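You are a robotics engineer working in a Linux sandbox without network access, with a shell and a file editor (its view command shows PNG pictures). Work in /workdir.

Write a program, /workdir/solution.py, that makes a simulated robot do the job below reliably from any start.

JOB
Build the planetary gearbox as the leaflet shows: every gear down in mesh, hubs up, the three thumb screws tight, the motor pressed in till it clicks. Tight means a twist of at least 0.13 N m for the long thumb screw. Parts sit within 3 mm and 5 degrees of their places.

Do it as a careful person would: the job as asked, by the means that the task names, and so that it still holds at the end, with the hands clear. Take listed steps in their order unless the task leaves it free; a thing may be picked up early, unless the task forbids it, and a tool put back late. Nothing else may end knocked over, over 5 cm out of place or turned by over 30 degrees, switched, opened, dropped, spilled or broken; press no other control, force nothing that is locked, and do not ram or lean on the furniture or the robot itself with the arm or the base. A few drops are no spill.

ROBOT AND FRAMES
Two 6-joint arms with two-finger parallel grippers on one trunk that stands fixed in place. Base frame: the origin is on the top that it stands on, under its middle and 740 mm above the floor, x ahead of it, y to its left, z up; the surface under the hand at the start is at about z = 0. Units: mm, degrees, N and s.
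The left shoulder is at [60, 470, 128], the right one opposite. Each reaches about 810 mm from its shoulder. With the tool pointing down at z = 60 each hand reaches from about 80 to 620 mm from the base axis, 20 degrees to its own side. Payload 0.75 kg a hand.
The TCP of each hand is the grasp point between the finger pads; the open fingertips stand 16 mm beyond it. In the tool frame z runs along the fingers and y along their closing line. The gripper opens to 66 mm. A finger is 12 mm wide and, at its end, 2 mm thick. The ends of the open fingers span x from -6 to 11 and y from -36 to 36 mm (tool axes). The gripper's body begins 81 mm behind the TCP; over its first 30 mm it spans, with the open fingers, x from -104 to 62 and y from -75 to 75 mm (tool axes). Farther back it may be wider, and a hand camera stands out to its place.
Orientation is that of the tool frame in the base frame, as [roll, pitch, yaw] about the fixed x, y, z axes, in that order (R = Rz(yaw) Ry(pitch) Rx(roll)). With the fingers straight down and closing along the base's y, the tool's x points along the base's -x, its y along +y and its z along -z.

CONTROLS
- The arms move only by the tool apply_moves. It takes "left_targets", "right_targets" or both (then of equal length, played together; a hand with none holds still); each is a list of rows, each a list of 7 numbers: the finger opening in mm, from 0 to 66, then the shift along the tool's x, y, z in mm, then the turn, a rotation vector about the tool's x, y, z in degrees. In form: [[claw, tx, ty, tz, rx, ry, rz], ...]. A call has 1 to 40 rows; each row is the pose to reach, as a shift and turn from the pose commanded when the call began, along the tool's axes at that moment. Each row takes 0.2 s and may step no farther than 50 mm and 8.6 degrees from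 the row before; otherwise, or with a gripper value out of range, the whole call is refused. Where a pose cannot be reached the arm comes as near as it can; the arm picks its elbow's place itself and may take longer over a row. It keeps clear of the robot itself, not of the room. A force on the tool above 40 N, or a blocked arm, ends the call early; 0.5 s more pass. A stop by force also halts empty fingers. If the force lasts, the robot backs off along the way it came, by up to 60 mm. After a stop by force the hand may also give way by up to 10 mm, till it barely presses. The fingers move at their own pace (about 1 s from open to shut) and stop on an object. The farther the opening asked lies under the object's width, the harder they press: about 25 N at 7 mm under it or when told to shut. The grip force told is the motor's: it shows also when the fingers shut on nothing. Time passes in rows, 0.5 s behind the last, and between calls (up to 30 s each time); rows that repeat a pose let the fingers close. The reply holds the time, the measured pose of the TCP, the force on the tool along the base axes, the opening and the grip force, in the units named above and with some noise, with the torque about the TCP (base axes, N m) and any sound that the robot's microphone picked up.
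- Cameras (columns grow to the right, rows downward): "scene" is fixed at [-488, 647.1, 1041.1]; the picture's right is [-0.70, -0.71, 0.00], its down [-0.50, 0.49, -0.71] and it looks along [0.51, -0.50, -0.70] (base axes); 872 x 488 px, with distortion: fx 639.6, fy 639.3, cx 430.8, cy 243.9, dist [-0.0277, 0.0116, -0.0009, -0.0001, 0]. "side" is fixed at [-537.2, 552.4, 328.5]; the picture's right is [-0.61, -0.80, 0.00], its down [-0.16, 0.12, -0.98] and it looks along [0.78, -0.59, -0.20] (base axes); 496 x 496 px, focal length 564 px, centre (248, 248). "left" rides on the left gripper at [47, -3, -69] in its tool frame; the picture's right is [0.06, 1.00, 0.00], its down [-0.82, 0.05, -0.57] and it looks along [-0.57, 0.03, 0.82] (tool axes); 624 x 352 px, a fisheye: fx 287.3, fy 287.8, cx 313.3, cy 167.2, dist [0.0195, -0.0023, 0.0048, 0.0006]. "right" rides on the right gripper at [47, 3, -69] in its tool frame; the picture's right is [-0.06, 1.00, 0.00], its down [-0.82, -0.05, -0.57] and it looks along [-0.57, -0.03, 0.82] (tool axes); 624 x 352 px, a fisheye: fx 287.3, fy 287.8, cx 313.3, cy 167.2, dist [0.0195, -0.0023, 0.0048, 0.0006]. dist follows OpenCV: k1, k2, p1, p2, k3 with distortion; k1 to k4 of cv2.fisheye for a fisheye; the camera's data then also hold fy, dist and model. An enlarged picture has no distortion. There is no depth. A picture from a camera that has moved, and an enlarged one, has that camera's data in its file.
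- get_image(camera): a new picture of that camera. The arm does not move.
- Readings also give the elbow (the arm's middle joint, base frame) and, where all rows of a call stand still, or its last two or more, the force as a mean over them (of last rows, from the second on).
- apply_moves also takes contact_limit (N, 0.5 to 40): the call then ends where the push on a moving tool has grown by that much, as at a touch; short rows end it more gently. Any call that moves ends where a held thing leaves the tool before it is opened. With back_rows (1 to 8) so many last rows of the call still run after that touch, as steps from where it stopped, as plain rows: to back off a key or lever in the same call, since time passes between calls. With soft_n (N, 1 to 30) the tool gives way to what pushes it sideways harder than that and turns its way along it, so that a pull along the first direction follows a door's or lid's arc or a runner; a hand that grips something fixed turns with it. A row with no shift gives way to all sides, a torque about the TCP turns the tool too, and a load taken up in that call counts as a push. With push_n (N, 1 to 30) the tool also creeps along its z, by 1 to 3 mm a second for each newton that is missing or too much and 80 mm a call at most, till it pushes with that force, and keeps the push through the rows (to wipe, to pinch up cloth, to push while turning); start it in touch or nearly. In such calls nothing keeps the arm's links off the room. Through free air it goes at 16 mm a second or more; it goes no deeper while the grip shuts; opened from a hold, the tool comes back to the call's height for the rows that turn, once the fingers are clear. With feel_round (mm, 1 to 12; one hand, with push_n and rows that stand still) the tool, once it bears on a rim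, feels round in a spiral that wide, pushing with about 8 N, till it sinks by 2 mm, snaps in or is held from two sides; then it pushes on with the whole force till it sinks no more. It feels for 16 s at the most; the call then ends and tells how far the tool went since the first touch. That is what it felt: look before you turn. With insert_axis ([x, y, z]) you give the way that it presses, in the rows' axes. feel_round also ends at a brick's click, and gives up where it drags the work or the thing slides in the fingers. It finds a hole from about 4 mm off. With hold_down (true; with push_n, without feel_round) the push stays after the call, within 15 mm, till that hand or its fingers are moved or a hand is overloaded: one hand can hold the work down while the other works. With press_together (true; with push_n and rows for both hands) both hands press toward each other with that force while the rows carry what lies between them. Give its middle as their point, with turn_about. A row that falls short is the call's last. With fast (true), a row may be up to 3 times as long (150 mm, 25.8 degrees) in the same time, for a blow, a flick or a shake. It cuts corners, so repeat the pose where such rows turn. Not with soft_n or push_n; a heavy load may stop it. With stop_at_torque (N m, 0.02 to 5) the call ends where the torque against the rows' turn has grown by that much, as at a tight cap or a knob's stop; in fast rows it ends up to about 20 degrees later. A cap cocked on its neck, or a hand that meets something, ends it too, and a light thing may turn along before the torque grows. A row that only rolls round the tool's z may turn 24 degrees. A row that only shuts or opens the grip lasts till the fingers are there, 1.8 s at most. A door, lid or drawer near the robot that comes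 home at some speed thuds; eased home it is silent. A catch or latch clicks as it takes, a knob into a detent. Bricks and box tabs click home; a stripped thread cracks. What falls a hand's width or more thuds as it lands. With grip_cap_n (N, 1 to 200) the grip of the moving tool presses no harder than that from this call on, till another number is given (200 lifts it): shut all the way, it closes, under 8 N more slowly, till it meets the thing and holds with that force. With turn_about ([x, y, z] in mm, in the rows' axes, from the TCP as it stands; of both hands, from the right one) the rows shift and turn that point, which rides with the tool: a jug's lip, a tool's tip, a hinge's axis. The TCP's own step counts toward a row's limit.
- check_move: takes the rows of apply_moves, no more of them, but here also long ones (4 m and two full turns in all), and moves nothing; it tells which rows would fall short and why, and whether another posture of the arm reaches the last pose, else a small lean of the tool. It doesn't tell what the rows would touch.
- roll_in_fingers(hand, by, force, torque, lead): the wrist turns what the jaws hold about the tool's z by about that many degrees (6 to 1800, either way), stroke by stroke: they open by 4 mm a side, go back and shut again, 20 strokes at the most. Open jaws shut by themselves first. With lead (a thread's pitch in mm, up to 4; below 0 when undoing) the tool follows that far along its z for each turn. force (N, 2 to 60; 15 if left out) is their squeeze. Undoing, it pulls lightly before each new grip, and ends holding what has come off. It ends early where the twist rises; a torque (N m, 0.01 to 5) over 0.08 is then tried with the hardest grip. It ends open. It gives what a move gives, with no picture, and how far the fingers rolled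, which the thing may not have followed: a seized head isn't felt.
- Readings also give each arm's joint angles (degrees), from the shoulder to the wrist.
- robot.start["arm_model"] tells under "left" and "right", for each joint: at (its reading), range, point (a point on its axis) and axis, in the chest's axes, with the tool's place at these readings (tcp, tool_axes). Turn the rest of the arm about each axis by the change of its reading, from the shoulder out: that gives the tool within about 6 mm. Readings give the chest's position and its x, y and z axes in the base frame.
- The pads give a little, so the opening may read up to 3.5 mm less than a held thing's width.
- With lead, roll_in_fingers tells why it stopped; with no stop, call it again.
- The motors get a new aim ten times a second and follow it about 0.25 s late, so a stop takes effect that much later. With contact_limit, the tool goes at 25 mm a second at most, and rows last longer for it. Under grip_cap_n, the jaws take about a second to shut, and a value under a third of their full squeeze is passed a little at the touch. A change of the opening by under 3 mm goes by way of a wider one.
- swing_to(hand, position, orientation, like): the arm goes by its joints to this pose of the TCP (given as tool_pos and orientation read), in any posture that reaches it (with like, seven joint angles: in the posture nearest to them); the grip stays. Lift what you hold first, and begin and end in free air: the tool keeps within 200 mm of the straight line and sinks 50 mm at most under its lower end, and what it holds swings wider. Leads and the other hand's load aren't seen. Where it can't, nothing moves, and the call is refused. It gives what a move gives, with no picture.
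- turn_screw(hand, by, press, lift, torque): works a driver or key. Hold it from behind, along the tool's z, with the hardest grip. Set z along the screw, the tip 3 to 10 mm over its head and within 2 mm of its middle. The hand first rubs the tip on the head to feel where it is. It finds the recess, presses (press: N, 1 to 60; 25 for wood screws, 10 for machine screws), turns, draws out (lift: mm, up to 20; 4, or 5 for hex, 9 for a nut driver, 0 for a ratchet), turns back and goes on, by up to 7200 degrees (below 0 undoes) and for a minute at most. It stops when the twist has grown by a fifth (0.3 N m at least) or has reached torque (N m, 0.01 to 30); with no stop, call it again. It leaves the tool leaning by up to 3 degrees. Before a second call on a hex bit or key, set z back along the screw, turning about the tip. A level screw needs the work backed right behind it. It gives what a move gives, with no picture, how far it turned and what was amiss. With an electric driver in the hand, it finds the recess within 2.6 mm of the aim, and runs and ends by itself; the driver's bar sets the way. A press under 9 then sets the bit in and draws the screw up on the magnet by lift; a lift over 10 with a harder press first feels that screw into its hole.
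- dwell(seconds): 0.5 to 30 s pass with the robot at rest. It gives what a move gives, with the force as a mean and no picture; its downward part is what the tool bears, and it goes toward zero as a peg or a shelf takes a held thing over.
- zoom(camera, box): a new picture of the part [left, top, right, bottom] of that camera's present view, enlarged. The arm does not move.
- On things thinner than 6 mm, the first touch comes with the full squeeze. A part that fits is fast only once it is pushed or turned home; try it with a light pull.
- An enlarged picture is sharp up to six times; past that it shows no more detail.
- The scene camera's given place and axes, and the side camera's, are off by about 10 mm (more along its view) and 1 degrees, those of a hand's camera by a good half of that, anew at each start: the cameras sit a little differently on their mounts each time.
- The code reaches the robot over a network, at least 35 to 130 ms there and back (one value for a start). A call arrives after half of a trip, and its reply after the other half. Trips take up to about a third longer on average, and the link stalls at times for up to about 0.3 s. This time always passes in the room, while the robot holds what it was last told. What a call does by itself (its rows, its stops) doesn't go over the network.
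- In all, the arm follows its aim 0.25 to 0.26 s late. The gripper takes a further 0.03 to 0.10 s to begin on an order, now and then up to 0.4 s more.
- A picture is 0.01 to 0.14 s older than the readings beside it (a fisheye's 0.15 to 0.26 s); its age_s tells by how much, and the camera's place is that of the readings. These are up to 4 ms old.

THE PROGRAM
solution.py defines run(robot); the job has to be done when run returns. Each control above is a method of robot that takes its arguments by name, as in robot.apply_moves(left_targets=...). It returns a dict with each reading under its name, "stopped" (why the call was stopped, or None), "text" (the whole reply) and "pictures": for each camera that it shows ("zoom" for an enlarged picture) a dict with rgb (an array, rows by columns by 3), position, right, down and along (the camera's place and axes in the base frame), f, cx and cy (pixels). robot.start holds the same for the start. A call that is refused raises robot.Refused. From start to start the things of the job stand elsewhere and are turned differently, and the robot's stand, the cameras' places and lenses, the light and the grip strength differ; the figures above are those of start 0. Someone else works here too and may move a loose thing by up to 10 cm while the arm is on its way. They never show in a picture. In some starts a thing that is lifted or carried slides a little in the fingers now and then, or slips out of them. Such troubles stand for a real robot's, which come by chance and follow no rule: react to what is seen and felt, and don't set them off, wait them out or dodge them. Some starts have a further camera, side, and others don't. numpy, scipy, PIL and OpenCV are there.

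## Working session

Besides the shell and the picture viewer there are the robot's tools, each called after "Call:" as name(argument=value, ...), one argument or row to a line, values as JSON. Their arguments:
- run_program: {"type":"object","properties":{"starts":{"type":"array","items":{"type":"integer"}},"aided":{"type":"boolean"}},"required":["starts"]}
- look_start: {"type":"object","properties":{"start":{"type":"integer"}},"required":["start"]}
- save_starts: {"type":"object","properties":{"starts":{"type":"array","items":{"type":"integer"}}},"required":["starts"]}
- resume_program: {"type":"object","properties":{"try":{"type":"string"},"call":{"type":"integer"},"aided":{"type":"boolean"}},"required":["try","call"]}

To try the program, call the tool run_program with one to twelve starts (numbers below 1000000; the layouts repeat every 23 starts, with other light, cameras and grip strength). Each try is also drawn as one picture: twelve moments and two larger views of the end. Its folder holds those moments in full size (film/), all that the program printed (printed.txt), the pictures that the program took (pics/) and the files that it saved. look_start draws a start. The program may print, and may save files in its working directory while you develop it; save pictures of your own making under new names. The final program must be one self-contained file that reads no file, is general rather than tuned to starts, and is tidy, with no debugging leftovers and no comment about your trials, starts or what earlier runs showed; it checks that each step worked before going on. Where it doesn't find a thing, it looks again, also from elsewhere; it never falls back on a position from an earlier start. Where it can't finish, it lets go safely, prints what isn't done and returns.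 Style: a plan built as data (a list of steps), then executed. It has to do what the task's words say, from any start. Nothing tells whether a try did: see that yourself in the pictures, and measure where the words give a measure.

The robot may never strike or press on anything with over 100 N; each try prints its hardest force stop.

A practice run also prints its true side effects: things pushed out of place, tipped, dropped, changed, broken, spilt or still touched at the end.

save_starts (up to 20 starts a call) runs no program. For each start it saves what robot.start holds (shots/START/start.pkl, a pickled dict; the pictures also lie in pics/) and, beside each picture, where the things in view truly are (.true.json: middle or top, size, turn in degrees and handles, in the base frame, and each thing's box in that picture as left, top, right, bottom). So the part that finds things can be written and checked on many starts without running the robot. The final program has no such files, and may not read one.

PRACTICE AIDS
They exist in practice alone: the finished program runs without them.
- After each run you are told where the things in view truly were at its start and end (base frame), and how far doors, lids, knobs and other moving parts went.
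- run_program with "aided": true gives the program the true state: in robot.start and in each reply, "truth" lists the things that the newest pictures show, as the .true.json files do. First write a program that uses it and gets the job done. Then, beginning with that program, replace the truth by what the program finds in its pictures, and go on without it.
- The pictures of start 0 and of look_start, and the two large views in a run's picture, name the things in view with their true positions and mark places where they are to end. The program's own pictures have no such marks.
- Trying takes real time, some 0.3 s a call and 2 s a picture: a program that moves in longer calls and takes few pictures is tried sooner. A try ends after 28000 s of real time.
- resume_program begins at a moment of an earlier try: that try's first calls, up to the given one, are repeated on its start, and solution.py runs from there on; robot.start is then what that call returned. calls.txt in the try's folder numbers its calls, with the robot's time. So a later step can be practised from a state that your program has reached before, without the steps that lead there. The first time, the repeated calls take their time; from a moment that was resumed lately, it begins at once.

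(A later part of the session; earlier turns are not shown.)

View /workdir/view/m1.png

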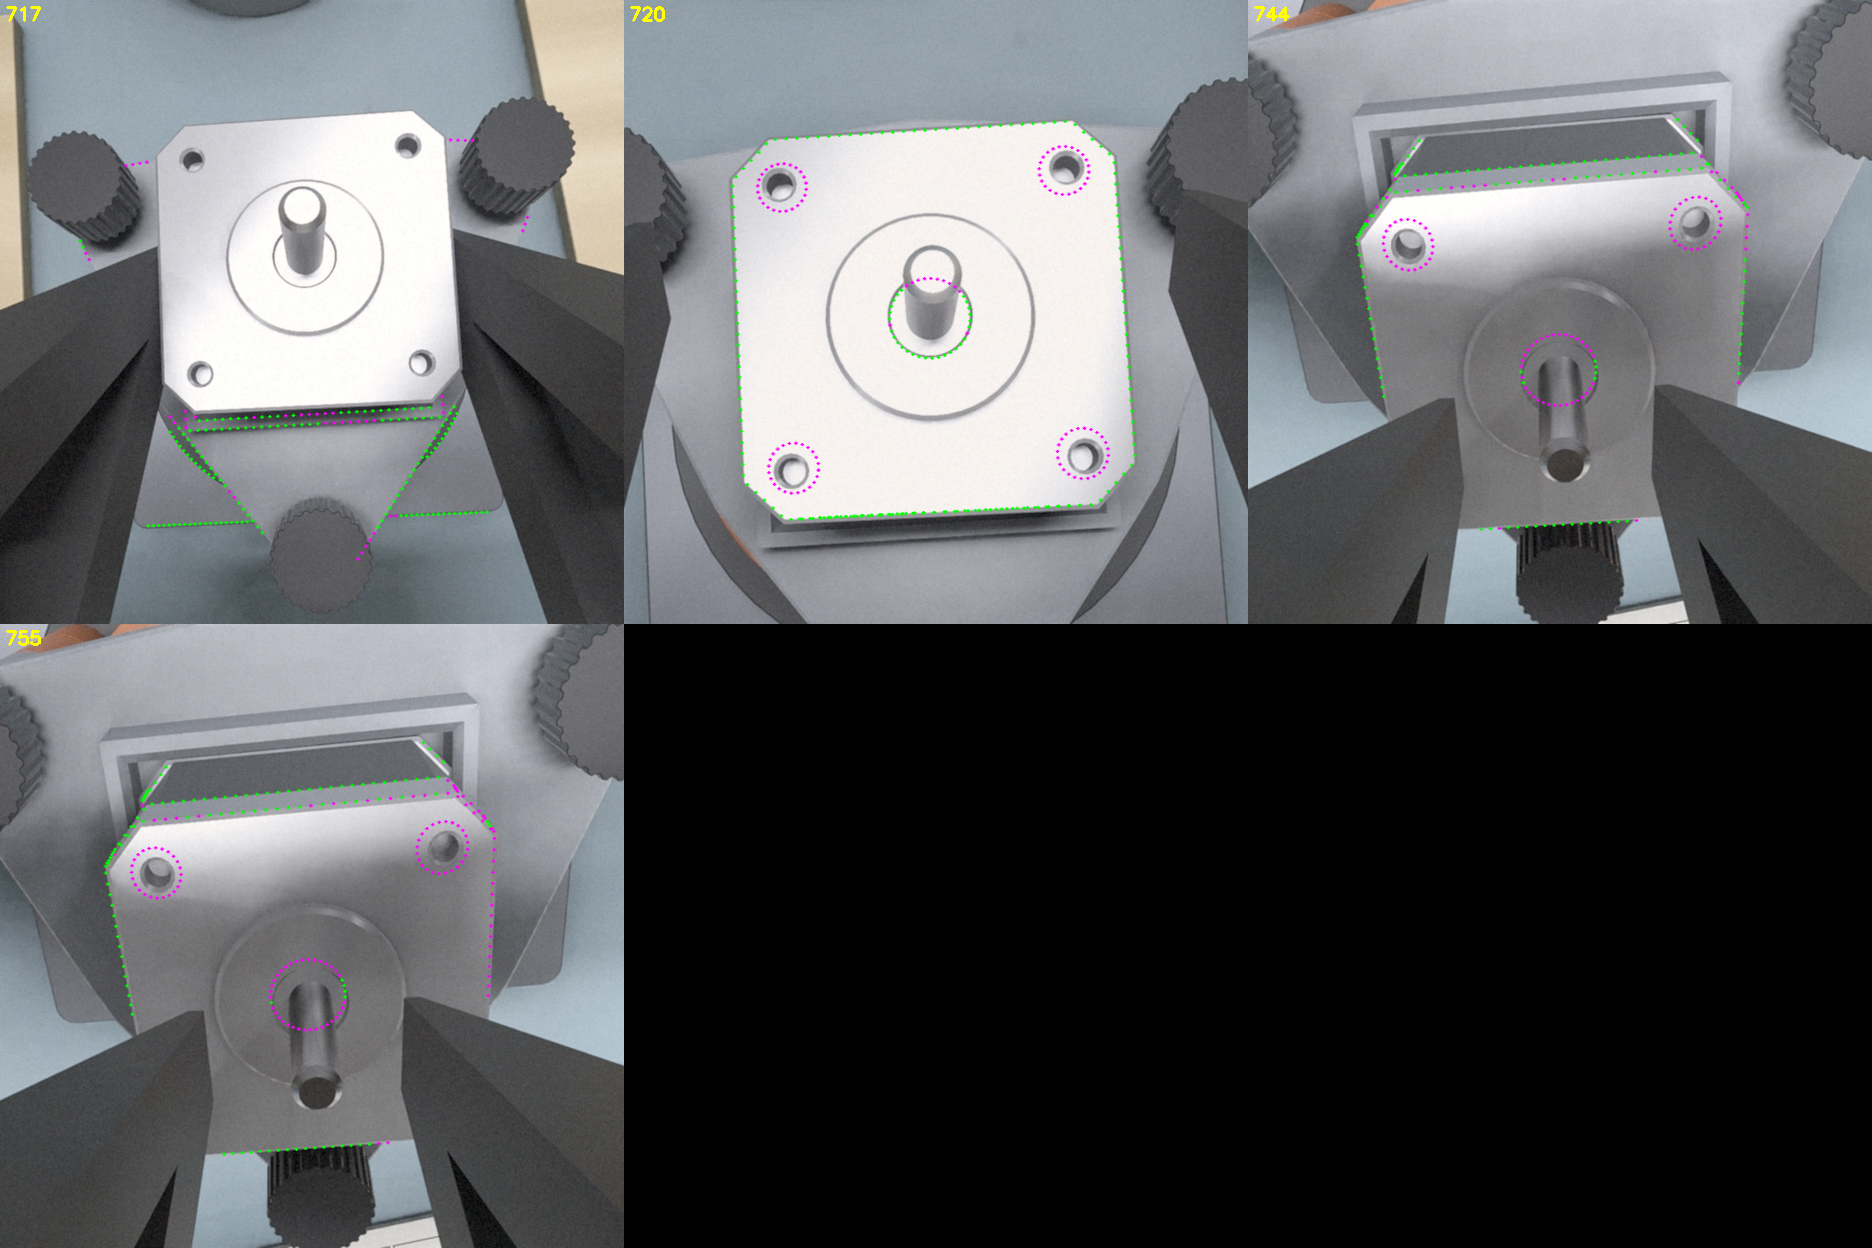

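```bash
cd /workdir; cat src/20_models.py
```

```text
# ---------------------------------------------------------------- the parts (origin at the foot, z up)

THIRDS = (0, 120, 240)
LEGS = [polar(48, a) for a in THIRDS]
PINS = [polar(24, a + 60) for a in THIRDS]
DOWN = pose(np.diag([-1.0, 1.0, -1.0]))
TIP, WRIST = np.array([2.5, 0.0, 16.0]), np.array([0.0, 0.0, -200.0])
BITE = 3.5          # how far the fingertips reach past the point that they hold
BOARD = 9.0         # the height of the boards that the parts lie on


def hue_band(middle, half, least_saturation):
    return lambda hue, saturation, value: ((np.abs(wrap(hue - middle)) < half) & (saturation > least_saturation)
                                           & (value > 0.05))


COLOURS = {"blue": hue_band(218, 22, 0.45), "green": hue_band(130, 35, 0.33), "orange": hue_band(24, 11, 0.55),
           "yellow": hue_band(51, 14, 0.38), "red": hue_band(2, 13, 0.5),
           "dark": lambda hue, saturation, value: (value < 0.42) & (saturation < 0.4)}


def tips_at(x, y, z, yaw=0.0, lean=0.0):
    """The tool's pose with the fingers down and their tips at that point; a lean turns the camera's view downward."""
    return flat(x, y, z, yaw) @ pose(turn([0, math.radians(lean), 0])) @ DOWN @ pose(p=-TIP)


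def turned(degrees, points):
    return [tuple(carry(flat(yaw=degrees), [x, y, 0])[:2]) for x, y in points]


def square(half, cut=0.0):
    corner = [(half, half - cut), (half - cut, half)] if cut else [(half, half)]
    return [p for a in range(0, 360, 90) for p in turned(a, corner)]


def stand_shape():
    s = Shape(2.0, 360)
    for side in (-1, 1):
        s.line([side * 64.9, -65, 12.55], [side * 64.9, 65, 12.55])
        s.line([-60, side * 69.85, 12.55], [60, side * 69.85, 12.55])
    s.prism([(x, y) for x in (-64.9, 64.9) for y in (-69.85, 69.85)], 0, 12.55)
    s.circle(56.75, 34.75)
    s.tube(56.75, 31, 34.75, bore=7.9, sides=False)
    s.spacing = 1.2
    for r, z in ((18.73, 40), (18.73, 34.75), (14.15, 39.7), (14.15, 36.65), (7.93, 36.65)):
        s.circle(r, z)
    s.tube(18.73, 34.75, 39.2, bore=14.15, sides=False)
    s.spacing = 0.8
    for at in LEGS:
        s.circle(5.3, 34.75, at)
    return s


def bearing_shape():
    s = Shape(1.0)
    for r, z in ((14, 7.54), (13.46, 8), (11.92, 8), (8.01, 8), (6.47, 8), (5.93, 7.54), (14, 0.5)):
        s.circle(r, z)
    s.tube(14, 0, 7.54, bore=5.93)
    return s


def add_teeth(s):
    """The twelve teeth at the foot of a gear."""
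    s.tube(9.6, 0.5, 8.53, sides=False)
    s.painted(8.6, 8.6)
    s.painted(7, 0)
    flank = ((9, 1.56), (11.83, 1.38), (13.6, 0.44))
    tooth = [[r, side * w, z] for r, w in flank for side in (-1, 1) for z in (1.85, 6.83)]
    for a in range(0, 360, 30):
        ridge = carry(flat(yaw=a), [[9.7, -0.8, 8.53], [13.2, 0, 8.53], [9.7, 0.8, 8.53]])
        for start, end in zip(ridge, [*ridge[1:], carry(flat(yaw=30), ridge[0])]):
            s.line(start, end)
        s.circle(9.6, 0.5, arc=(a + 9, a + 21))
        s.solid(np.vstack([carry(flat(yaw=a), tooth), ridge]), lambda p: norm(p[:2]) > 10 and p[2] < 7.9)


def carrier_shape(top, colour):
    s = Shape(1.2, 120, colour)
    for z in (top, top - 5.4):
        s.circle(28.89, z)
    s.painted(18, top - 2.7)
    s.tube(28.89, top - 5.4, top, sides=False)
    s.spacing = 0.6
    for at, height in [(at, 15.4) for at in PINS] + [((0, 0), 8.4)]:
        s.circle(2.1, top + height, at)
        s.circle(3.0, top + height - 1.38, at)
        s.tube(3.0, top, top + height - 1.38, at=at)
    return s


def blue_shape():
    s = carrier_shape(32.6, "blue")
    for r, z in ((4.95, 0), (5.9, 0.9), (8.2, 26.2)):
        s.circle(r, z)
    s.tube(5.9, 0.9, 27.2)
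    return s


def green_shape():
    s = carrier_shape(24.6, "green")
    s.tube(7.5, 8.53, 19.2)
    s.circle(3.2, 0)
    add_teeth(s)
    return s


def ring_shape():
    s = Shape(1.3, 120, "orange")
    s.tube(42.49, 19.6, 28, bore=36, sides=False)
    s.painted(40.4, 28, n=24)
    for a, at in zip(THIRDS, LEGS):
        s.circle(42.49, 28, arc=(a + 8, a + 112))
        s.circle(42.49, 19.6, arc=(a + 8, a + 112))
        s.circle(7.93, 28, at, arc=(a - 135, a + 135))
        s.circle(6.01, 28, at)
        s.circle(5.18, 27.33, at)
        s.circle(7.93, 3.2, at)
        s.tube(7.93, 3.2, 27, at=at)
    for a in range(5, 360, 10):
        s.circle(38.25, 28, arc=(a - 2, a + 2))
    return s


def gear_shape(height, mouth, bore, colour):
    s = Shape(0.6, 30, colour)
    for r, z in ((7.5, height - 0.5), (7.5, 8.53), (mouth, height), (bore, height + 0.9 * (bore - mouth) - 0.2)):
        s.circle(r, z)
    s.tube(7.5, 8.53, height - 0.5, bore=bore)
    s.painted(5.8, height)
    s.circle(3.2, 0)
    add_teeth(s)
    return s


def lid_shape():
    s = Shape(1.5, 360)
    lobe = [(53, -6.83), (56.15, -2.95), (56.15, 2.95), (53, 6.83), polar(37.1, 60)]
    edge = [p for a in THIRDS for p in turned(a, lobe)]
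    s.outline(edge, 34.57)
    s.outline(edge, 27.22)
    s.prism(edge, 27.22, 34.57)
    for half, z in ((24.36, 45), (22.5, 45), (21.3, 43.77), (24.36, 34.57), (21.3, 34.57)):
        s.outline(square(half), z)
    for a in range(0, 360, 90):
        s.prism(turned(a, [(x, y) for x in (21.3, 24.36) for y in (-24.36, 24.36)]), 34.57, 43.77)
    s.spacing = 1.0
    s.circle(11.39, 34.57)
    for at in LEGS:
        s.circle(3.28, 34.57, at)
        s.circle(8, 3, at)
        s.tube(8, 3, 27.22, at=at)
    return s


def screw_shape():
    s = Shape(0.6, 360 / 28, "dark")
    a = np.arange(112) * math.pi / 56
    r, rate = 8.76 + 0.27 * np.cos(28 * a), -0.27 * 28 * np.sin(28 * a)
    tangents = np.c_[rate * np.cos(a) - r * np.sin(a), rate * np.sin(a) + r * np.cos(a), 0 * a]
    for z in (107, 95):
        s.add(np.c_[r * np.cos(a), r * np.sin(a), 0 * a + z], tangents / norm(tangents, axis=1, keepdims=True))
    s.tube(8.5, 95, 107, sides=False)
    s.posts.append((0, 0, 9.0, 96, 106))
    s.painted(8.6, 101, n=24)
    s.tube(3.0, 0.6, 90)
    s.spacing = 0.2
    s.circle(3.0, 0.6)
    s.spacing = 1.2
    return s


def motor_shape():
    s = Shape(1.2, 90, "dark")
    for z in (39.6, 31.75, 8.1, 0):
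        s.outline(square(21, 4.4), z)
    for half, cut, z0, z1 in ((21, 4.4, 0, 8.1), (20.8, 5.5, 8.1, 31.75), (21, 4.4, 31.75, 39.6)):
        s.solid([[*corner, z] for corner in square(half, cut) for z in (z0, z1)], lambda p: z0 + 0.1 < p[2] < z1 - 0.1)
    s.paint = np.array([[*corner, z] for corner in square(20.9, 7) for z in (12, 20, 28)])
    s.spacing = 0.7
    s.circle(4.38, 39.6)
    for at in square(15.5):
        s.circle(2.7, 39.6, at)
    for r, z0, z1 in ((11, -2, 0), (2.5, -22.5, -2)):
        s.circle(r, z0)
        s.tube(r, z0, z1, sides=r < 5)
    return s


@functools.lru_cache(maxsize=64)
def finger_shape(opening):
    """The two fingers, in the tool's frame."""
    s = Shape(1.2)
    for side in (-1, 1):
        def spot(x, y, z, slope=(0, 0), back=0):
            return [x + slope[0] * back, side * (opening / 2 + y + slope[1] * back), z - back]
        near, outer, far, notch = (8.33, 0.05, 16.2), (8.33, 1.77, 16.2), (-1.49, -0.08, 15.9), (2.02, 1.88, -1.34)
        s.line(spot(*near), spot(*far))
        for corner, slope, back in ((outer, (0.198, 0.444), 35), (far, (-0.364, 0.102), 45),
                                    (notch, (0.184, 0.108), 12), (notch, (-0.36, 0.1), 20)):
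            s.line(spot(*corner), spot(*corner, slope, back))
        rails = ((near, (0.198, 0.102)), (outer, (0.198, 0.444)), (far, (-0.364, 0.102)),
                 ((-1.49, 1.7, 15.9), (-0.364, 0.444)))
        s.block([spot(*corner, slope, back) for corner, slope in rails for back in (0, 75)])
    return s


def body_shape():
    """The gripper behind its fingers, in the tool's frame and a little too large: rail, camera, bracket and wrist."""
    s = Shape(10.0)
    for box in ((-40, 32, 80, -100, -66), (30, 66, 16, -100, -70), (-116, -40, 28, -140, -85),
                (-45, 45, 45, -245, -100)):
        s.box(*box)
    return s


BODY = body_shape()


@functools.lru_cache
def holder_shape(radius, foot, top):
    s = Shape(2.0)
    s.circle(radius, foot)
    s.circle(radius, top)
    s.tube(radius, foot, top)
    return s


def top_view(circles=(), corners=(), colour=None, paint=0.0):
    """The outline by which a part is first spotted from above."""
    s = Shape(2.0, 90 if corners else 0, colour)
    for r in circles:
        s.circle(r, 0)
    if corners:
        s.outline(corners, 0)
    if colour:
        s.painted(paint, 0)
    return s


@dataclass
class Hold:
    """A way to hold a part: across its axis, or across a wall or a leg that stands away from it."""
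    width: float
    z: float                    # of the fingertips over the foot, when they point down
    away: float = 0.0
    angles: range = range(0, 360, 15)
    sides: tuple = (0,)

    @property
    def wide(self):
        """The opening with which the fingers come and go."""
        return min(66.0, self.width + 14)

    def grips(self, lean):
        """The tool's poses in the part's frame."""
        return [tips_at(*polar(self.away, a), self.z + BITE, a + side, lean) @ flat(z=BITE)
                for a in self.angles for side in self.sides]


@dataclass(eq=False)
class Kind:
    """What is known of a kind of part."""
    name: str
    count: int
    shape: Shape
    outline: Shape
    level: float                # of the outline, over the foot
    radius: float
    height: float
    sure: float                 # the least score of a fit by which it counts as found
    holds: tuple = ()           # the usual one first
    leans: tuple = (0, 10, -10, 20)     # of a hand that can put it into its seat, the usual one first
    below: float = 0.0          # how far it reaches under its origin
    rests: float = 8.0          # the usual height of its origin over the table
    holder: tuple = ()          # the radius, foot and top of the tube or peg that keeps it upright
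    lies: float = 0.0           # its tilt where it lies without that
    least: float = 0.33         # the score that is enough where it is expected

    @property
    def middle(self):
        return np.array([0, 0, (self.height - self.below) / 2])

    @property
    def size(self):
        return norm(self.shape.points - self.middle, axis=1).max()

    @property
    def draw(self):
        """How far it must be lifted to come off its holder."""
        return self.holder[2] + self.below if self.holder else 0.0


TEETH = Hold(27.2, 1.0)
LEG = Hold(16, 10, 48, range(0, 360, 120), (0, 180))
BLUE_PIN, GREEN_PIN = (Hold(6, top + 6, 24, range(60, 360, 120), tuple(range(0, 360, 30))) for top in (32.6, 24.6))
WIDE_LEANS = (0, 10, -10, 20, 30, 40, 50, 60)

STAND = Kind("stand", 1, stand_shape(), top_view((56.75, 18.7)), 34.75, 95, 40, 0.35, rests=0)
BEARING = Kind("bearing", 1, bearing_shape(), top_view((13.8, 12, 8, 6.2)), 8, 14, 8, 0.4, (Hold(28, 4.4),))
BLUE = Kind("blue carrier", 1, blue_shape(), top_view((28.9,), colour="blue", paint=15), 32.6, 29, 48, 0.48,
            (Hold(57.8, 25), BLUE_PIN), WIDE_LEANS, holder=(12, 0, 26), lies=48)
GREEN = Kind("green carrier", 1, green_shape(), top_view((28.9,), colour="green", paint=15), 24.6, 29, 40, 0.48,
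             (Hold(57.8, 19.6), GREEN_PIN), holder=(3, 0, 8), lies=50)
RING = Kind("ring gear", 2, ring_shape(), top_view((42.5,), colour="orange", paint=40), 28, 56, 28, 0.48,
            (Hold(8.5, 20.5, 38.3, range(60, 360, 120), (-90, 90)), LEG))
PLANET = Kind("planet gear", 6, gear_shape(17.5, 3.6, 3.2, "yellow"),
              top_view((7.45, 3.15), colour="yellow", paint=5.5), 17.5, 13.6, 17.5, 0.38,
              (Hold(15, 10.8), TEETH), least=0.28)
SUN = Kind("sun gear", 1, gear_shape(30.3, 4.18, 2.71, "red"), top_view((7.45, 4), colour="red", paint=5.5),
           30.3, 13.6, 30.3, 0.38, (Hold(15, 20), TEETH), least=0.29)
LID = Kind("lid", 1, lid_shape(), top_view((11.4,), square(23.5)), 45, 56, 45, 0.45,
           (Hold(48.7, 36.5, angles=range(0, 360, 90)), LEG))
SCREW = Kind("thumb screw", 3, screw_shape(), top_view((8.8,)), 107, 9, 107, 0.4,
             (Hold(17.8, 93.8), Hold(6, 62)), (-25, 50, 60, 70), rests=9, holder=(7.3, 0, 45), lies=86, least=0.31)
MOTOR = Kind("motor", 1, motor_shape(), top_view((4.4,), square(21, 4.4)), 39.6, 27, 39.6, 0.5,
             (Hold(42, 27, angles=range(0, 360, 90)),), WIDE_LEANS, below=22.5, rests=35, holder=(15, -26, 0), lies=90)
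LOOSE = (BLUE, GREEN, RING, PLANET, SUN, LID, MOTOR, SCREW, BEARING)
```

```bash
cd /workdir; cat src/60_cell.py
```

```text
# ---------------------------------------------------------------- seeing and getting about

VANTAGES = ((170, 150), (190, 310), (70, 335), (70, 190), (150, 360), (30, 260), (110, 100), (270, 230), (270, 60))
GAUGING = ((0, 0, 134, 0, 0), (0, 30, 114, -70, 0), (10, -40, 104, 35, 12), (0, 110, 154, -50, -10))


def hull(part):
    """Points of the base frame that enclose the part."""
    ring = [polar(part.kind.radius, a) for a in range(0, 360, 30)]
    return carry(part.place(), [[0, 0, -part.kind.below], *([x, y, z] for x, y in ring for z in (0, part.kind.height))])


def keep_off(way, point, centre, distance):
    """Bends the way so that this point of the tool comes no nearer to an upright axis than it need."""
    rays = [(carry(T, point) - centre) * (1, 1, 0) for T in way]
    least = min(distance, norm(rays[0]), norm(rays[-1]))
    return [pose(p=ray * max(0.0, least / norm(ray) - 1)) @ T for T, ray in zip(way, rays)]


class Cell:
    """The two arms and all that they know of the table."""

    def __init__(self, robot):
        self.belief = Belief()
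        self.arms = {side: Arm(robot, side, self.belief) for side in ("left", "right")}
        self.stand = Part(self.belief, STAND, None, flat(180), spread(0.3, 0.05, 0))
        self.loose, self.built, self.holders, self.active = [], [self.stand], [], None
        self.homes, self.last_seen, self.failed, self.front, self.upset = [], {}, [], 999.0, False

    def things(self, near, distance, without=None):
        """The shapes and poses of what stands within that distance of a point."""
        things = [(p.kind.shape, p.place()) for p in self.built + self.loose if p is not without]
        things += self.holders + [holder for p in self.loose for holder in p.holder()]
        return [(shape, T) for shape, T in things if norm(T[:2, 3] - near[:2]) < distance]

    # seeing

    def blur(self, frame, node, shape):
        """The errors of a fit that its edges do not show: those of the lens and of the model."""
        middle = shape.points.mean(0)
        eye = inv(self.belief.between(frame, node)[0])[:3, 3] - middle
        angle = math.degrees(0.08 / norm(shape.points - middle, axis=1).mean())
        noise = spread(0.05 + 0.0003 * norm(eye), angle, angle)
        noise[:3, :3] += 0.003 ** 2 * np.outer(eye, eye)
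        return adjoint(pose(p=middle)) @ noise @ adjoint(pose(p=middle)).T

    def screens(self, arm, place, without=None):
        """What may hide a thing at that place from the arm's camera."""
        back = inv(arm.camera.place())
        things = self.things((place + inv(back))[:3, 3] / 2, 150, without)
        things += [(p.kind.shape, p.place()) for p in [arm.held] if p not in (None, without)]
        fingers = finger_shape(round(arm.width)), back @ arm.place(), 1.5
        return [fingers, *((shape, back @ T, 0.6) for shape, T in things)]

    def observe(self, arm, view, part, least=None):
        """Fits the part to the picture and learns from it, if it is there. A surprise means that it has moved."""
        shape, others = part.kind.shape, self.screens(arm, part.place(), part)
        T, noise = self.belief.between(arm.camera, part)[0], self.blur(arm.camera, part, shape)
        doubt = self.belief.doubt(arm.camera, part) + noise
        fit = view.locate(shape, T, doubt, others)
        if fit.beats(0.2) and fit.score < 0.5 and shape.period > 100:
            laden = any(p.parent is part for p in self.built)
            other = view.locate(shape, T, doubt + (spread((1.5, 1.5, 0), 0, 0) if laden else spread(0, 0, 25)), others)
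            fit = other if other.beats(fit.score + 0.1) and other.count > 0.8 * fit.count else fit
        if not fit.beats(least or part.kind.least):
            return False
        change = untwist(inv(T) @ fit.T)
        if change @ np.linalg.solve(doubt, change) > 4.5 ** 2:
            part.loosen(np.diag(change ** 2))
            if part in self.built:
                shift, yaw = norm(change[:2]), math.degrees(change[5]) * (part.kind in (RING, LID))
                self.stand.loosen(spread((shift, shift, 0), 0, yaw))
            fit = view.fit(shape, T, doubt + np.diag(change ** 2), others, fit.T)
        self.belief.learn(arm.camera, part, fit, noise)
        return True

    def look(self, arm, part, margin=1.25, least=None):
        return self.observe(arm, arm.picture(hull(part), margin), part, least)

    def seek(self, arm, part, doubts, margin=1.25, about=(0, 0, 0)):
        """Looks for the part at its place, and then farther and farther from it."""
        for doubt in doubts:
            part.loosen(doubt, about)
            if self.look(arm, part, margin):
                return True
        return False

    def follow_carrier(self, arm, view, carrier):
        """A carrier turns freely. Where gears hide its pins, they tell how far it has turned."""
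        eye, angles = self.belief.between(carrier, arm.camera)[0], []
        for gear in [p for p in self.built if p.kind is PLANET and p.parent is carrier]:
            others = self.screens(arm, gear.place(), gear)
            fit = view.locate(PLANET.shape, inv(eye) @ gear.local, spread((4, 4, 0.4), 0.5, 15), others)
            x, y = (eye @ fit.T)[:2, 3]
            if fit.beats(0.33) and fit.count > 150 and abs(math.hypot(x, y) - norm(PINS[0])) < 2:
                angles.append(wrap(math.degrees(math.atan2(y, x)) - 60, 120))
        if angles and abs(np.median(angles)) > 3:
            carrier.local = carrier.local @ flat(yaw=np.median(angles))
            carrier.loosen(spread(0, 0, 2))
            self.observe(arm, view, carrier)

    def look_at_work(self, arm):
        """Sees the gearbox anew, and what the hand holds over it."""
        covers = [p for p in self.built if p.kind in (BLUE, GREEN, LID)]
        marks = [p for p in self.built if p.kind in (STAND, RING) or p in covers[-1:]]
        for part in marks[1:]:
            part.loosen(spread(0.07, 0.1, 2 if part.kind in (BLUE, GREEN) else 0.15))
        top = marks[-1].place()[2, 3] + marks[-1].kind.height
        frame = carry(self.stand.place(), [[*polar(60, a), z] for a in range(0, 360, 30) for z in (top - 25, top)])
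        for shift, turned_by, margin in ((0.2, 0.15, 1.0), (4, 3, 1.1), (14, 8, 1.5), (35, 12, 2.5)):
            self.stand.loosen(spread((shift, shift, 0), 0, turned_by))
            view = arm.picture(frame, margin)
            if any([self.observe(arm, view, part, None if shift < 5 else 0.4) for part in marks[::-1]]):
                return self.follow_carrier(arm, view, (covers or marks)[-1]) if shift < 5 else self.look_at_work(arm)
        raise Lost("the gearbox is not to be seen")

    @staticmethod
    def plan(arm, view, level, known=()):
        """The picture laid flat at that height, without the fingers and the known things."""
        fingers = [carry(arm.place(), corners) for corners in finger_shape(66).corners]
        return Plan(view, arm.camera.place(), level, [*known, *fingers])

    def spot(self, arm, view, kind):
        """Adds the parts of that kind which the picture shows and which are not yet known."""
        camera = arm.camera.place()
        known = [carry(p.place(), p.kind.shape.points) for p in self.built + self.loose]
        plan = self.plan(arm, view, kind.rests + kind.level, known)
        for score, x, y, yaw in plan.spot(kind.outline, self.missing(kind) + 2):
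            if self.missing(kind) < 1 or score < (0.18 if kind.outline.colour else 0.3):
                break
            if any(norm(p.place()[:2, 3] - (x, y)) < 14 for p in self.loose):
                continue
            place = flat(x, y, kind.rests, yaw)
            ray = carry(inv(place), camera[:3, 3]) - (0, 0, kind.level)
            doubt = spread(2, 0.7, 120)
            doubt[:3, :3] += 5 ** 2 * np.outer(ray, ray) / ray[2] ** 2
            others = self.screens(arm, place)
            if kind.holder:
                others.append((holder_shape(*kind.holder), inv(camera) @ place, 2))
            fit = view.locate(kind.shape, inv(camera) @ place, doubt, others)
            if fit.beats(0.25) and (not kind.outline.colour or view.painted_share(kind.shape, fit.T) > 0.4):
                self.admit(arm, kind, fit, doubt * np.r_[np.ones(5), 0.002], kind.sure)

    def admit(self, arm, kind, fit, doubt, least, viewpoints=()):
        """Adds the part that the fit shows, if a closer picture and one from each further viewpoint bear it out."""
        part = Part(self.belief, kind, arm.camera, fit.T, doubt)
        part.hang_on(None)
        if not self.look(arm, part, 1.5, least):
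            return
        for T in viewpoints:
            self.travel(arm, T, rest=4)
            part.loosen(spread(3, 6, 6), kind.middle)
            if not self.look(arm, part, 1.5, least):
                return
        self.loose.append(part)

    def leads(self, arm, view, kind):
        """Where a fallen part seems to lie, on the table or on the gearbox: (x, y, the level under it)."""
        eye, fell, colour = arm.camera.place()[:3, 3], self.last_seen[kind], kind.outline.colour
        known = [carry(T, shape.points) for shape, T in self.things(fell, 999) if colour in (None, shape.colour)]
        heaps = self.plan(arm, view, BOARD + 10, known).heaps(colour, kind.radius, 14)
        heaps = sorted(heaps, key=lambda heap: -heap[0] / (300 + norm(heap[1:] - fell[:2])))
        points = [np.array([x, y, BOARD + 10]) for score, x, y in heaps if score > 0.03 and self.on_table(x, y)][:3]
        top = np.r_[self.stand.middle()[:2], max(p.middle()[2] for p in self.built if p.kind is not SCREW) + 12]
        leads = [(x, y, BOARD / 2) for x, y, _ in points]
        for point in [*points, top] if norm(fell[:2] - top[:2]) < 100 else []:
            over = point + (point - eye) * (top[2] - point[2]) / (point[2] - eye[2])
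            leads += [over - (0, 0, 10)] * int(norm(over - top) < 70)
        return leads

    def on_table(self, x, y):
        """Whether that place lies clear of the leaflet, the trunk and the feet of the arms."""
        feet = [arm.chain.points[0][:2] for arm in self.arms.values()]
        return x < self.front + 20 and math.hypot(x, y) > 60 and all(norm(foot - (x, y)) > 125 for foot in feet)

    def viewpoints(self, arm, x, y, z):
        """The poses with the open fingers at that point, or over it, that the arm can take."""
        for T in sorted((tips_at(x, y, z, yaw) for yaw in range(-140, 141, 70)), key=arm.strain):
            T = raised(T, max(0.0, self.clear_height(arm, T) - T[2, 3]))
            if self.room(T, 66, BOARD) > 0 and arm.reaches([T], 66):
                yield T

    def identify(self, kind, x, y, level):
        """Adds the part that lies about there, any way up, if pictures from two sides show one."""
        arm, ground = self.arm_at(y), flat(x, y, level)
        arm.opening = 66.0
        viewpoints = self.viewpoints(arm, x, y, level + 15 + 2 * kind.size)
        for T in itertools.islice(viewpoints, 1):
            self.travel(arm, T, rest=4)
            view = arm.picture(carry(ground, [(*polar(1.7 * kind.size, a), 15) for a in range(0, 360, 45)]))
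            fit = view.search(kind, inv(arm.camera.place()) @ ground, self.screens(arm, ground))
            if fit.beats(0.31 if kind.outline.colour else 0.44):
                self.admit(arm, kind, fit, spread(4, 4, 4), 0.34, itertools.islice(viewpoints, 1))

    def hunt(self, x, y, kind, followed):
        """Looks round that place for a part that has fallen. No lead is followed more than twice."""
        for lead in self.leads(*self.overlook(x, y), kind):
            if self.missing(kind) > 0 and sum(norm(np.subtract(lead, other)) < 25 for other in followed) < 2:
                followed.append(lead)
                with contextlib.suppress(Trouble):
                    self.identify(kind, *lead)

    def missing(self, kind):
        held = [arm.held for arm in self.arms.values() if arm.held]
        return kind.count - sum(p.kind is kind for p in self.built + self.loose + held)

    def overlook(self, x, y):
        """A wide picture from high over that place."""
        arm = self.arm_at(y)
        arm.opening = 66.0
        self.travel(arm, min((tips_at(x, y, 195, yaw * arm.sign, 20) for yaw in (0, -40, -80)), key=arm.strain), rest=4)
        return arm, arm.picture(carry(arm.camera.place(), [[-0.62, -0.62, 1], [0.62, 0.62, 1]] * np.array(100)), 1.0)

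    def scan(self, x, y):
        arm, view = self.overlook(x, y)
        for kind in LOOSE:
            if self.missing(kind) > 0:
                self.spot(arm, view, kind)

    def find(self, kind):
        """The loose part of that kind that is nearest to the stand; looks round if any is not known."""
        near = self.last_seen.setdefault(kind, self.stand.middle())[:2]
        best, followed = np.clip(near - (40, 0), (70, -330), (270, 330)), []
        places = [(x, sign * y) for x, y in VANTAGES for sign in (1, -1)] + [tuple(best)] * int(norm(best) > 150)
        for x, y in sorted(places, key=lambda place: (place[1] * near[1] < 0, norm(place - best))):
            with contextlib.suppress(Trouble):
                if self.missing(kind) > 0 and self.upset and kind is not BEARING:
                    self.hunt(x, y, kind, followed)
                if self.missing(kind) > 0:
                    self.scan(x, y)
        parts = [p for p in self.loose if p.kind is kind]
        if not parts:
            self.upset = bool(self.homes)
            raise Missing(f"no {kind.name} is to be seen")
        return min(parts, key=lambda p: norm(p.place()[:2, 3] - self.stand.place()[:2, 3]))

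    # getting about

    def arm_at(self, y):
        """The arm on that side, with the other one out of its way."""
        arm = self.arms["left" if y > 0 else "right"]
        if self.active not in (None, arm):
            self.park(self.active)
        self.active = arm
        return arm

    def park(self, arm):
        self.travel(arm, tips_at(200, 320 * arm.sign, 205))

    def clear_height(self, arm, T):
        """The height of the TCP at which the hand, at that pose, passes over everything with what it holds."""
        points = [BODY.points[::2], finger_shape(round(arm.opening)).points[::6]]
        if arm.held:
            points.append(carry(arm.held.local, arm.held.kind.shape.points[::3]))
        points = carry(T, np.vstack(points))
        lift = 56 - points[:, 2].min()
        for shape, place in self.things(T[:3, 3], 330):
            solid = carry(place, shape.points)
            middle = solid.mean(0)
            over = norm(points[:, :2] - middle[:2], axis=1) < norm(solid[:, :2] - middle[:2], axis=1).max() + 25
            lift = (solid[:, 2].max() - points[over, 2]).max(initial=lift)
        return T[2, 3] + lift + 16

    def room(self, T, opening, floor, without=None):
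        """How far the hand, at that pose, keeps from the table, the leaflet and all that is known."""
        fingers, body = finger_shape(round(opening)), carry(T, BODY.points)
        to_leaflet = (self.front + 0.6 * body[:, 2] - body[:, 0]).min()
        room = min(fingers.span(T)[0] - floor, body[:, 2].min() - BOARD, to_leaflet)
        for shape, place in self.things(T[:3, 3], 260, without):
            if room > 0:
                room = min(room, BODY.room_to(shape, inv(T) @ place) - 3, fingers.room_to(shape, inv(T) @ place))
        return room

    def travel(self, arm, goal, rest=0):
        """Goes up, across and down to the goal, round the trunk and over all that is known."""
        if not arm.pinned:
            arm.rise_to(max(arm.place()[2, 3] + 8, self.clear_height(arm, arm.place())))
            arm.swing(raised(arm.place(), 4))
        start = arm.place()
        halfway = arm.halfway(start, goal)
        way = [start, *between(start, halfway, 18), *between(halfway, goal, 18)]
        way = keep_off(keep_off(way, WRIST, arm.chain.points[1], 195), (0, 0, 0), (0, 0, 0), 145)
        run = np.cumsum([0] + [norm(B[:2, 3] - A[:2, 3]) for A, B in zip(way, way[1:])])
        if run[-1] < 12:
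            return arm.follow(way[1:], rest)
        needs = np.array([self.clear_height(arm, T) for T in way])
        needs[[0, -1]] = np.maximum(needs[[0, -1]], (start[2, 3], goal[2, 3]))
        rising = np.maximum.accumulate(needs)
        heights = np.minimum(rising, np.maximum.accumulate(needs[::-1])[::-1])
        heights = (heights[None] - 0.9 * np.abs(run[None] - run[:, None])).max(1)
        way = [raised(T, z - T[2, 3]) for T, z in zip(way, heights)]
        arm.follow([*between(start, way[0], 15), *way, *between(way[-1], goal, 15)], rest)

    # getting to know the robot and the table

    def gauge_camera(self, arm):
        """Finds how the camera sits on the hand, from where it sees the fingers."""
        good = 0
        for opening in (46, 62, 30, 54, 38):
            arm.grip(opening, rest=3)
            shape = finger_shape(opening)
            view = arm.picture(carry(arm.place(), [[3, side * (opening / 2 + 16), 5] for side in (-1, 1)]), 1.2)
            T, noise = self.belief.between(arm.camera, arm.fingers)[0], self.blur(arm.camera, arm.fingers, shape)
            fit = view.locate(shape, T, self.belief.doubt(arm.camera, arm.fingers) + noise)
            if fit.score > 0.68:
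                self.belief.learn(arm.camera, arm.fingers, fit, noise)
                good += 1
            else:
                arm.camera.loosen(spread(4, 0.2, 0.2))
            if good == 2:
                return
        raise Trouble(f"the {arm.side} camera does not show the fingers")

    def find_work(self):
        """Finds the gearbox, or its bare stand, from high above."""
        mark = [p for p in self.built if p.kind in (STAND, RING, LID)][-1]
        kind, z, yaw = mark.kind, mark.place()[2, 3], yaw_of(mark.place())
        for place in ((150, 40), (150, -40), (230, 60), (230, -60)):
            arm, view = self.overlook(*place)
            camera = arm.camera.place()
            fingers = self.screens(arm, camera)[:1]
            for _, x, y, _ in self.plan(arm, view, z + kind.level).spot(kind.outline, 2):
                fit = view.locate(kind.shape, inv(camera) @ flat(x, y, z, yaw), spread((5, 5, 8), 3, 120), fingers)
                if fit.score > STAND.sure:
                    found = upright(camera @ fit.T) @ self.belief.between(mark, self.stand)[0]
                    self.stand.local = flat(*found[:2, 3], 0, yaw_of(found))
                    return self.stand.loosen(spread((25, 25, 0), 0, 5))
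        raise Lost("the stand is not to be seen")

    def gauge_arm(self, arm):
        """Finds how far the joints stand off their readings, from views of the stand in different postures."""
        (x, y), misses = self.stand.place()[:2, 3], 0
        for dx, dy, z, yaw, lean in GAUGING:
            self.travel(arm, tips_at(x + dx, y + arm.sign * dy, z, arm.sign * yaw, lean), rest=4)
            if not self.look(arm, self.stand, 0.9):
                self.stand.loosen(spread((3, 3, 0), 0, 2))
                misses += 1
        if misses > 1:
            raise Lost("the stand is not to be seen")

    def survey(self, _):
        """Gauges the cameras and the arms, and finds the stand and the parts."""
        for arm in self.arms.values():
            arm.swing(tips_at(200, 320 * arm.sign, 205))
            self.gauge_camera(arm)
        self.find_work()
        for sign in (self.active.sign, -self.active.sign):
            self.gauge_arm(self.arm_at(sign))
            for x, y in VANTAGES[:4]:
                self.scan(x, sign * y)
        for kind in LOOSE:
            self.last_seen[kind] = next((p for p in self.loose if p.kind is kind), self.stand).middle()
            self.find(kind)
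        self.homes = [(p.kind, upright(p.place())) for p in self.loose]
        self.front = max(hull(p)[:, 0].max() for p in self.loose) + 30
```

```bash
cd /workdir; python3 dev/show.py 031_start46 636 689 690 693 698 706; cat dev/show.py | head -40
```

```text
"""show.py RUN call [call ...]: the pictures of these calls with the models as they were believed after the fits."""
exec(open('/workdir/dev/eng.py').read())
run='runs/'+sys.argv[1]; C=calls(run); V={v['call']:v for v in pickle.load(open(run+'/views.pkl','rb'))}; ims=[]
for n in map(int,sys.argv[2:]):
    v=V[abs(n)]; items=[]
    for f in v['fits'] if n>0 else []:
        others=[(finger_shape(round(v['width'])),*f['others'][0][1:])]+[(KINDS[o[0]].shape,*o[1:]) for o in f['others'][1:] if o[0] in KINDS]
        items.append((KINDS[f['kind']].shape,f['T'],others))
    im=overlay(View(pic(C[abs(n)])),items,sc=float(os.environ.get('SC',1))); cv2.putText(im,str(n),(5,20),0,.6,(0,255,255),2); ims.append(im)
sheet(ims,'view/m1.png',min(3,len(ims)))
```

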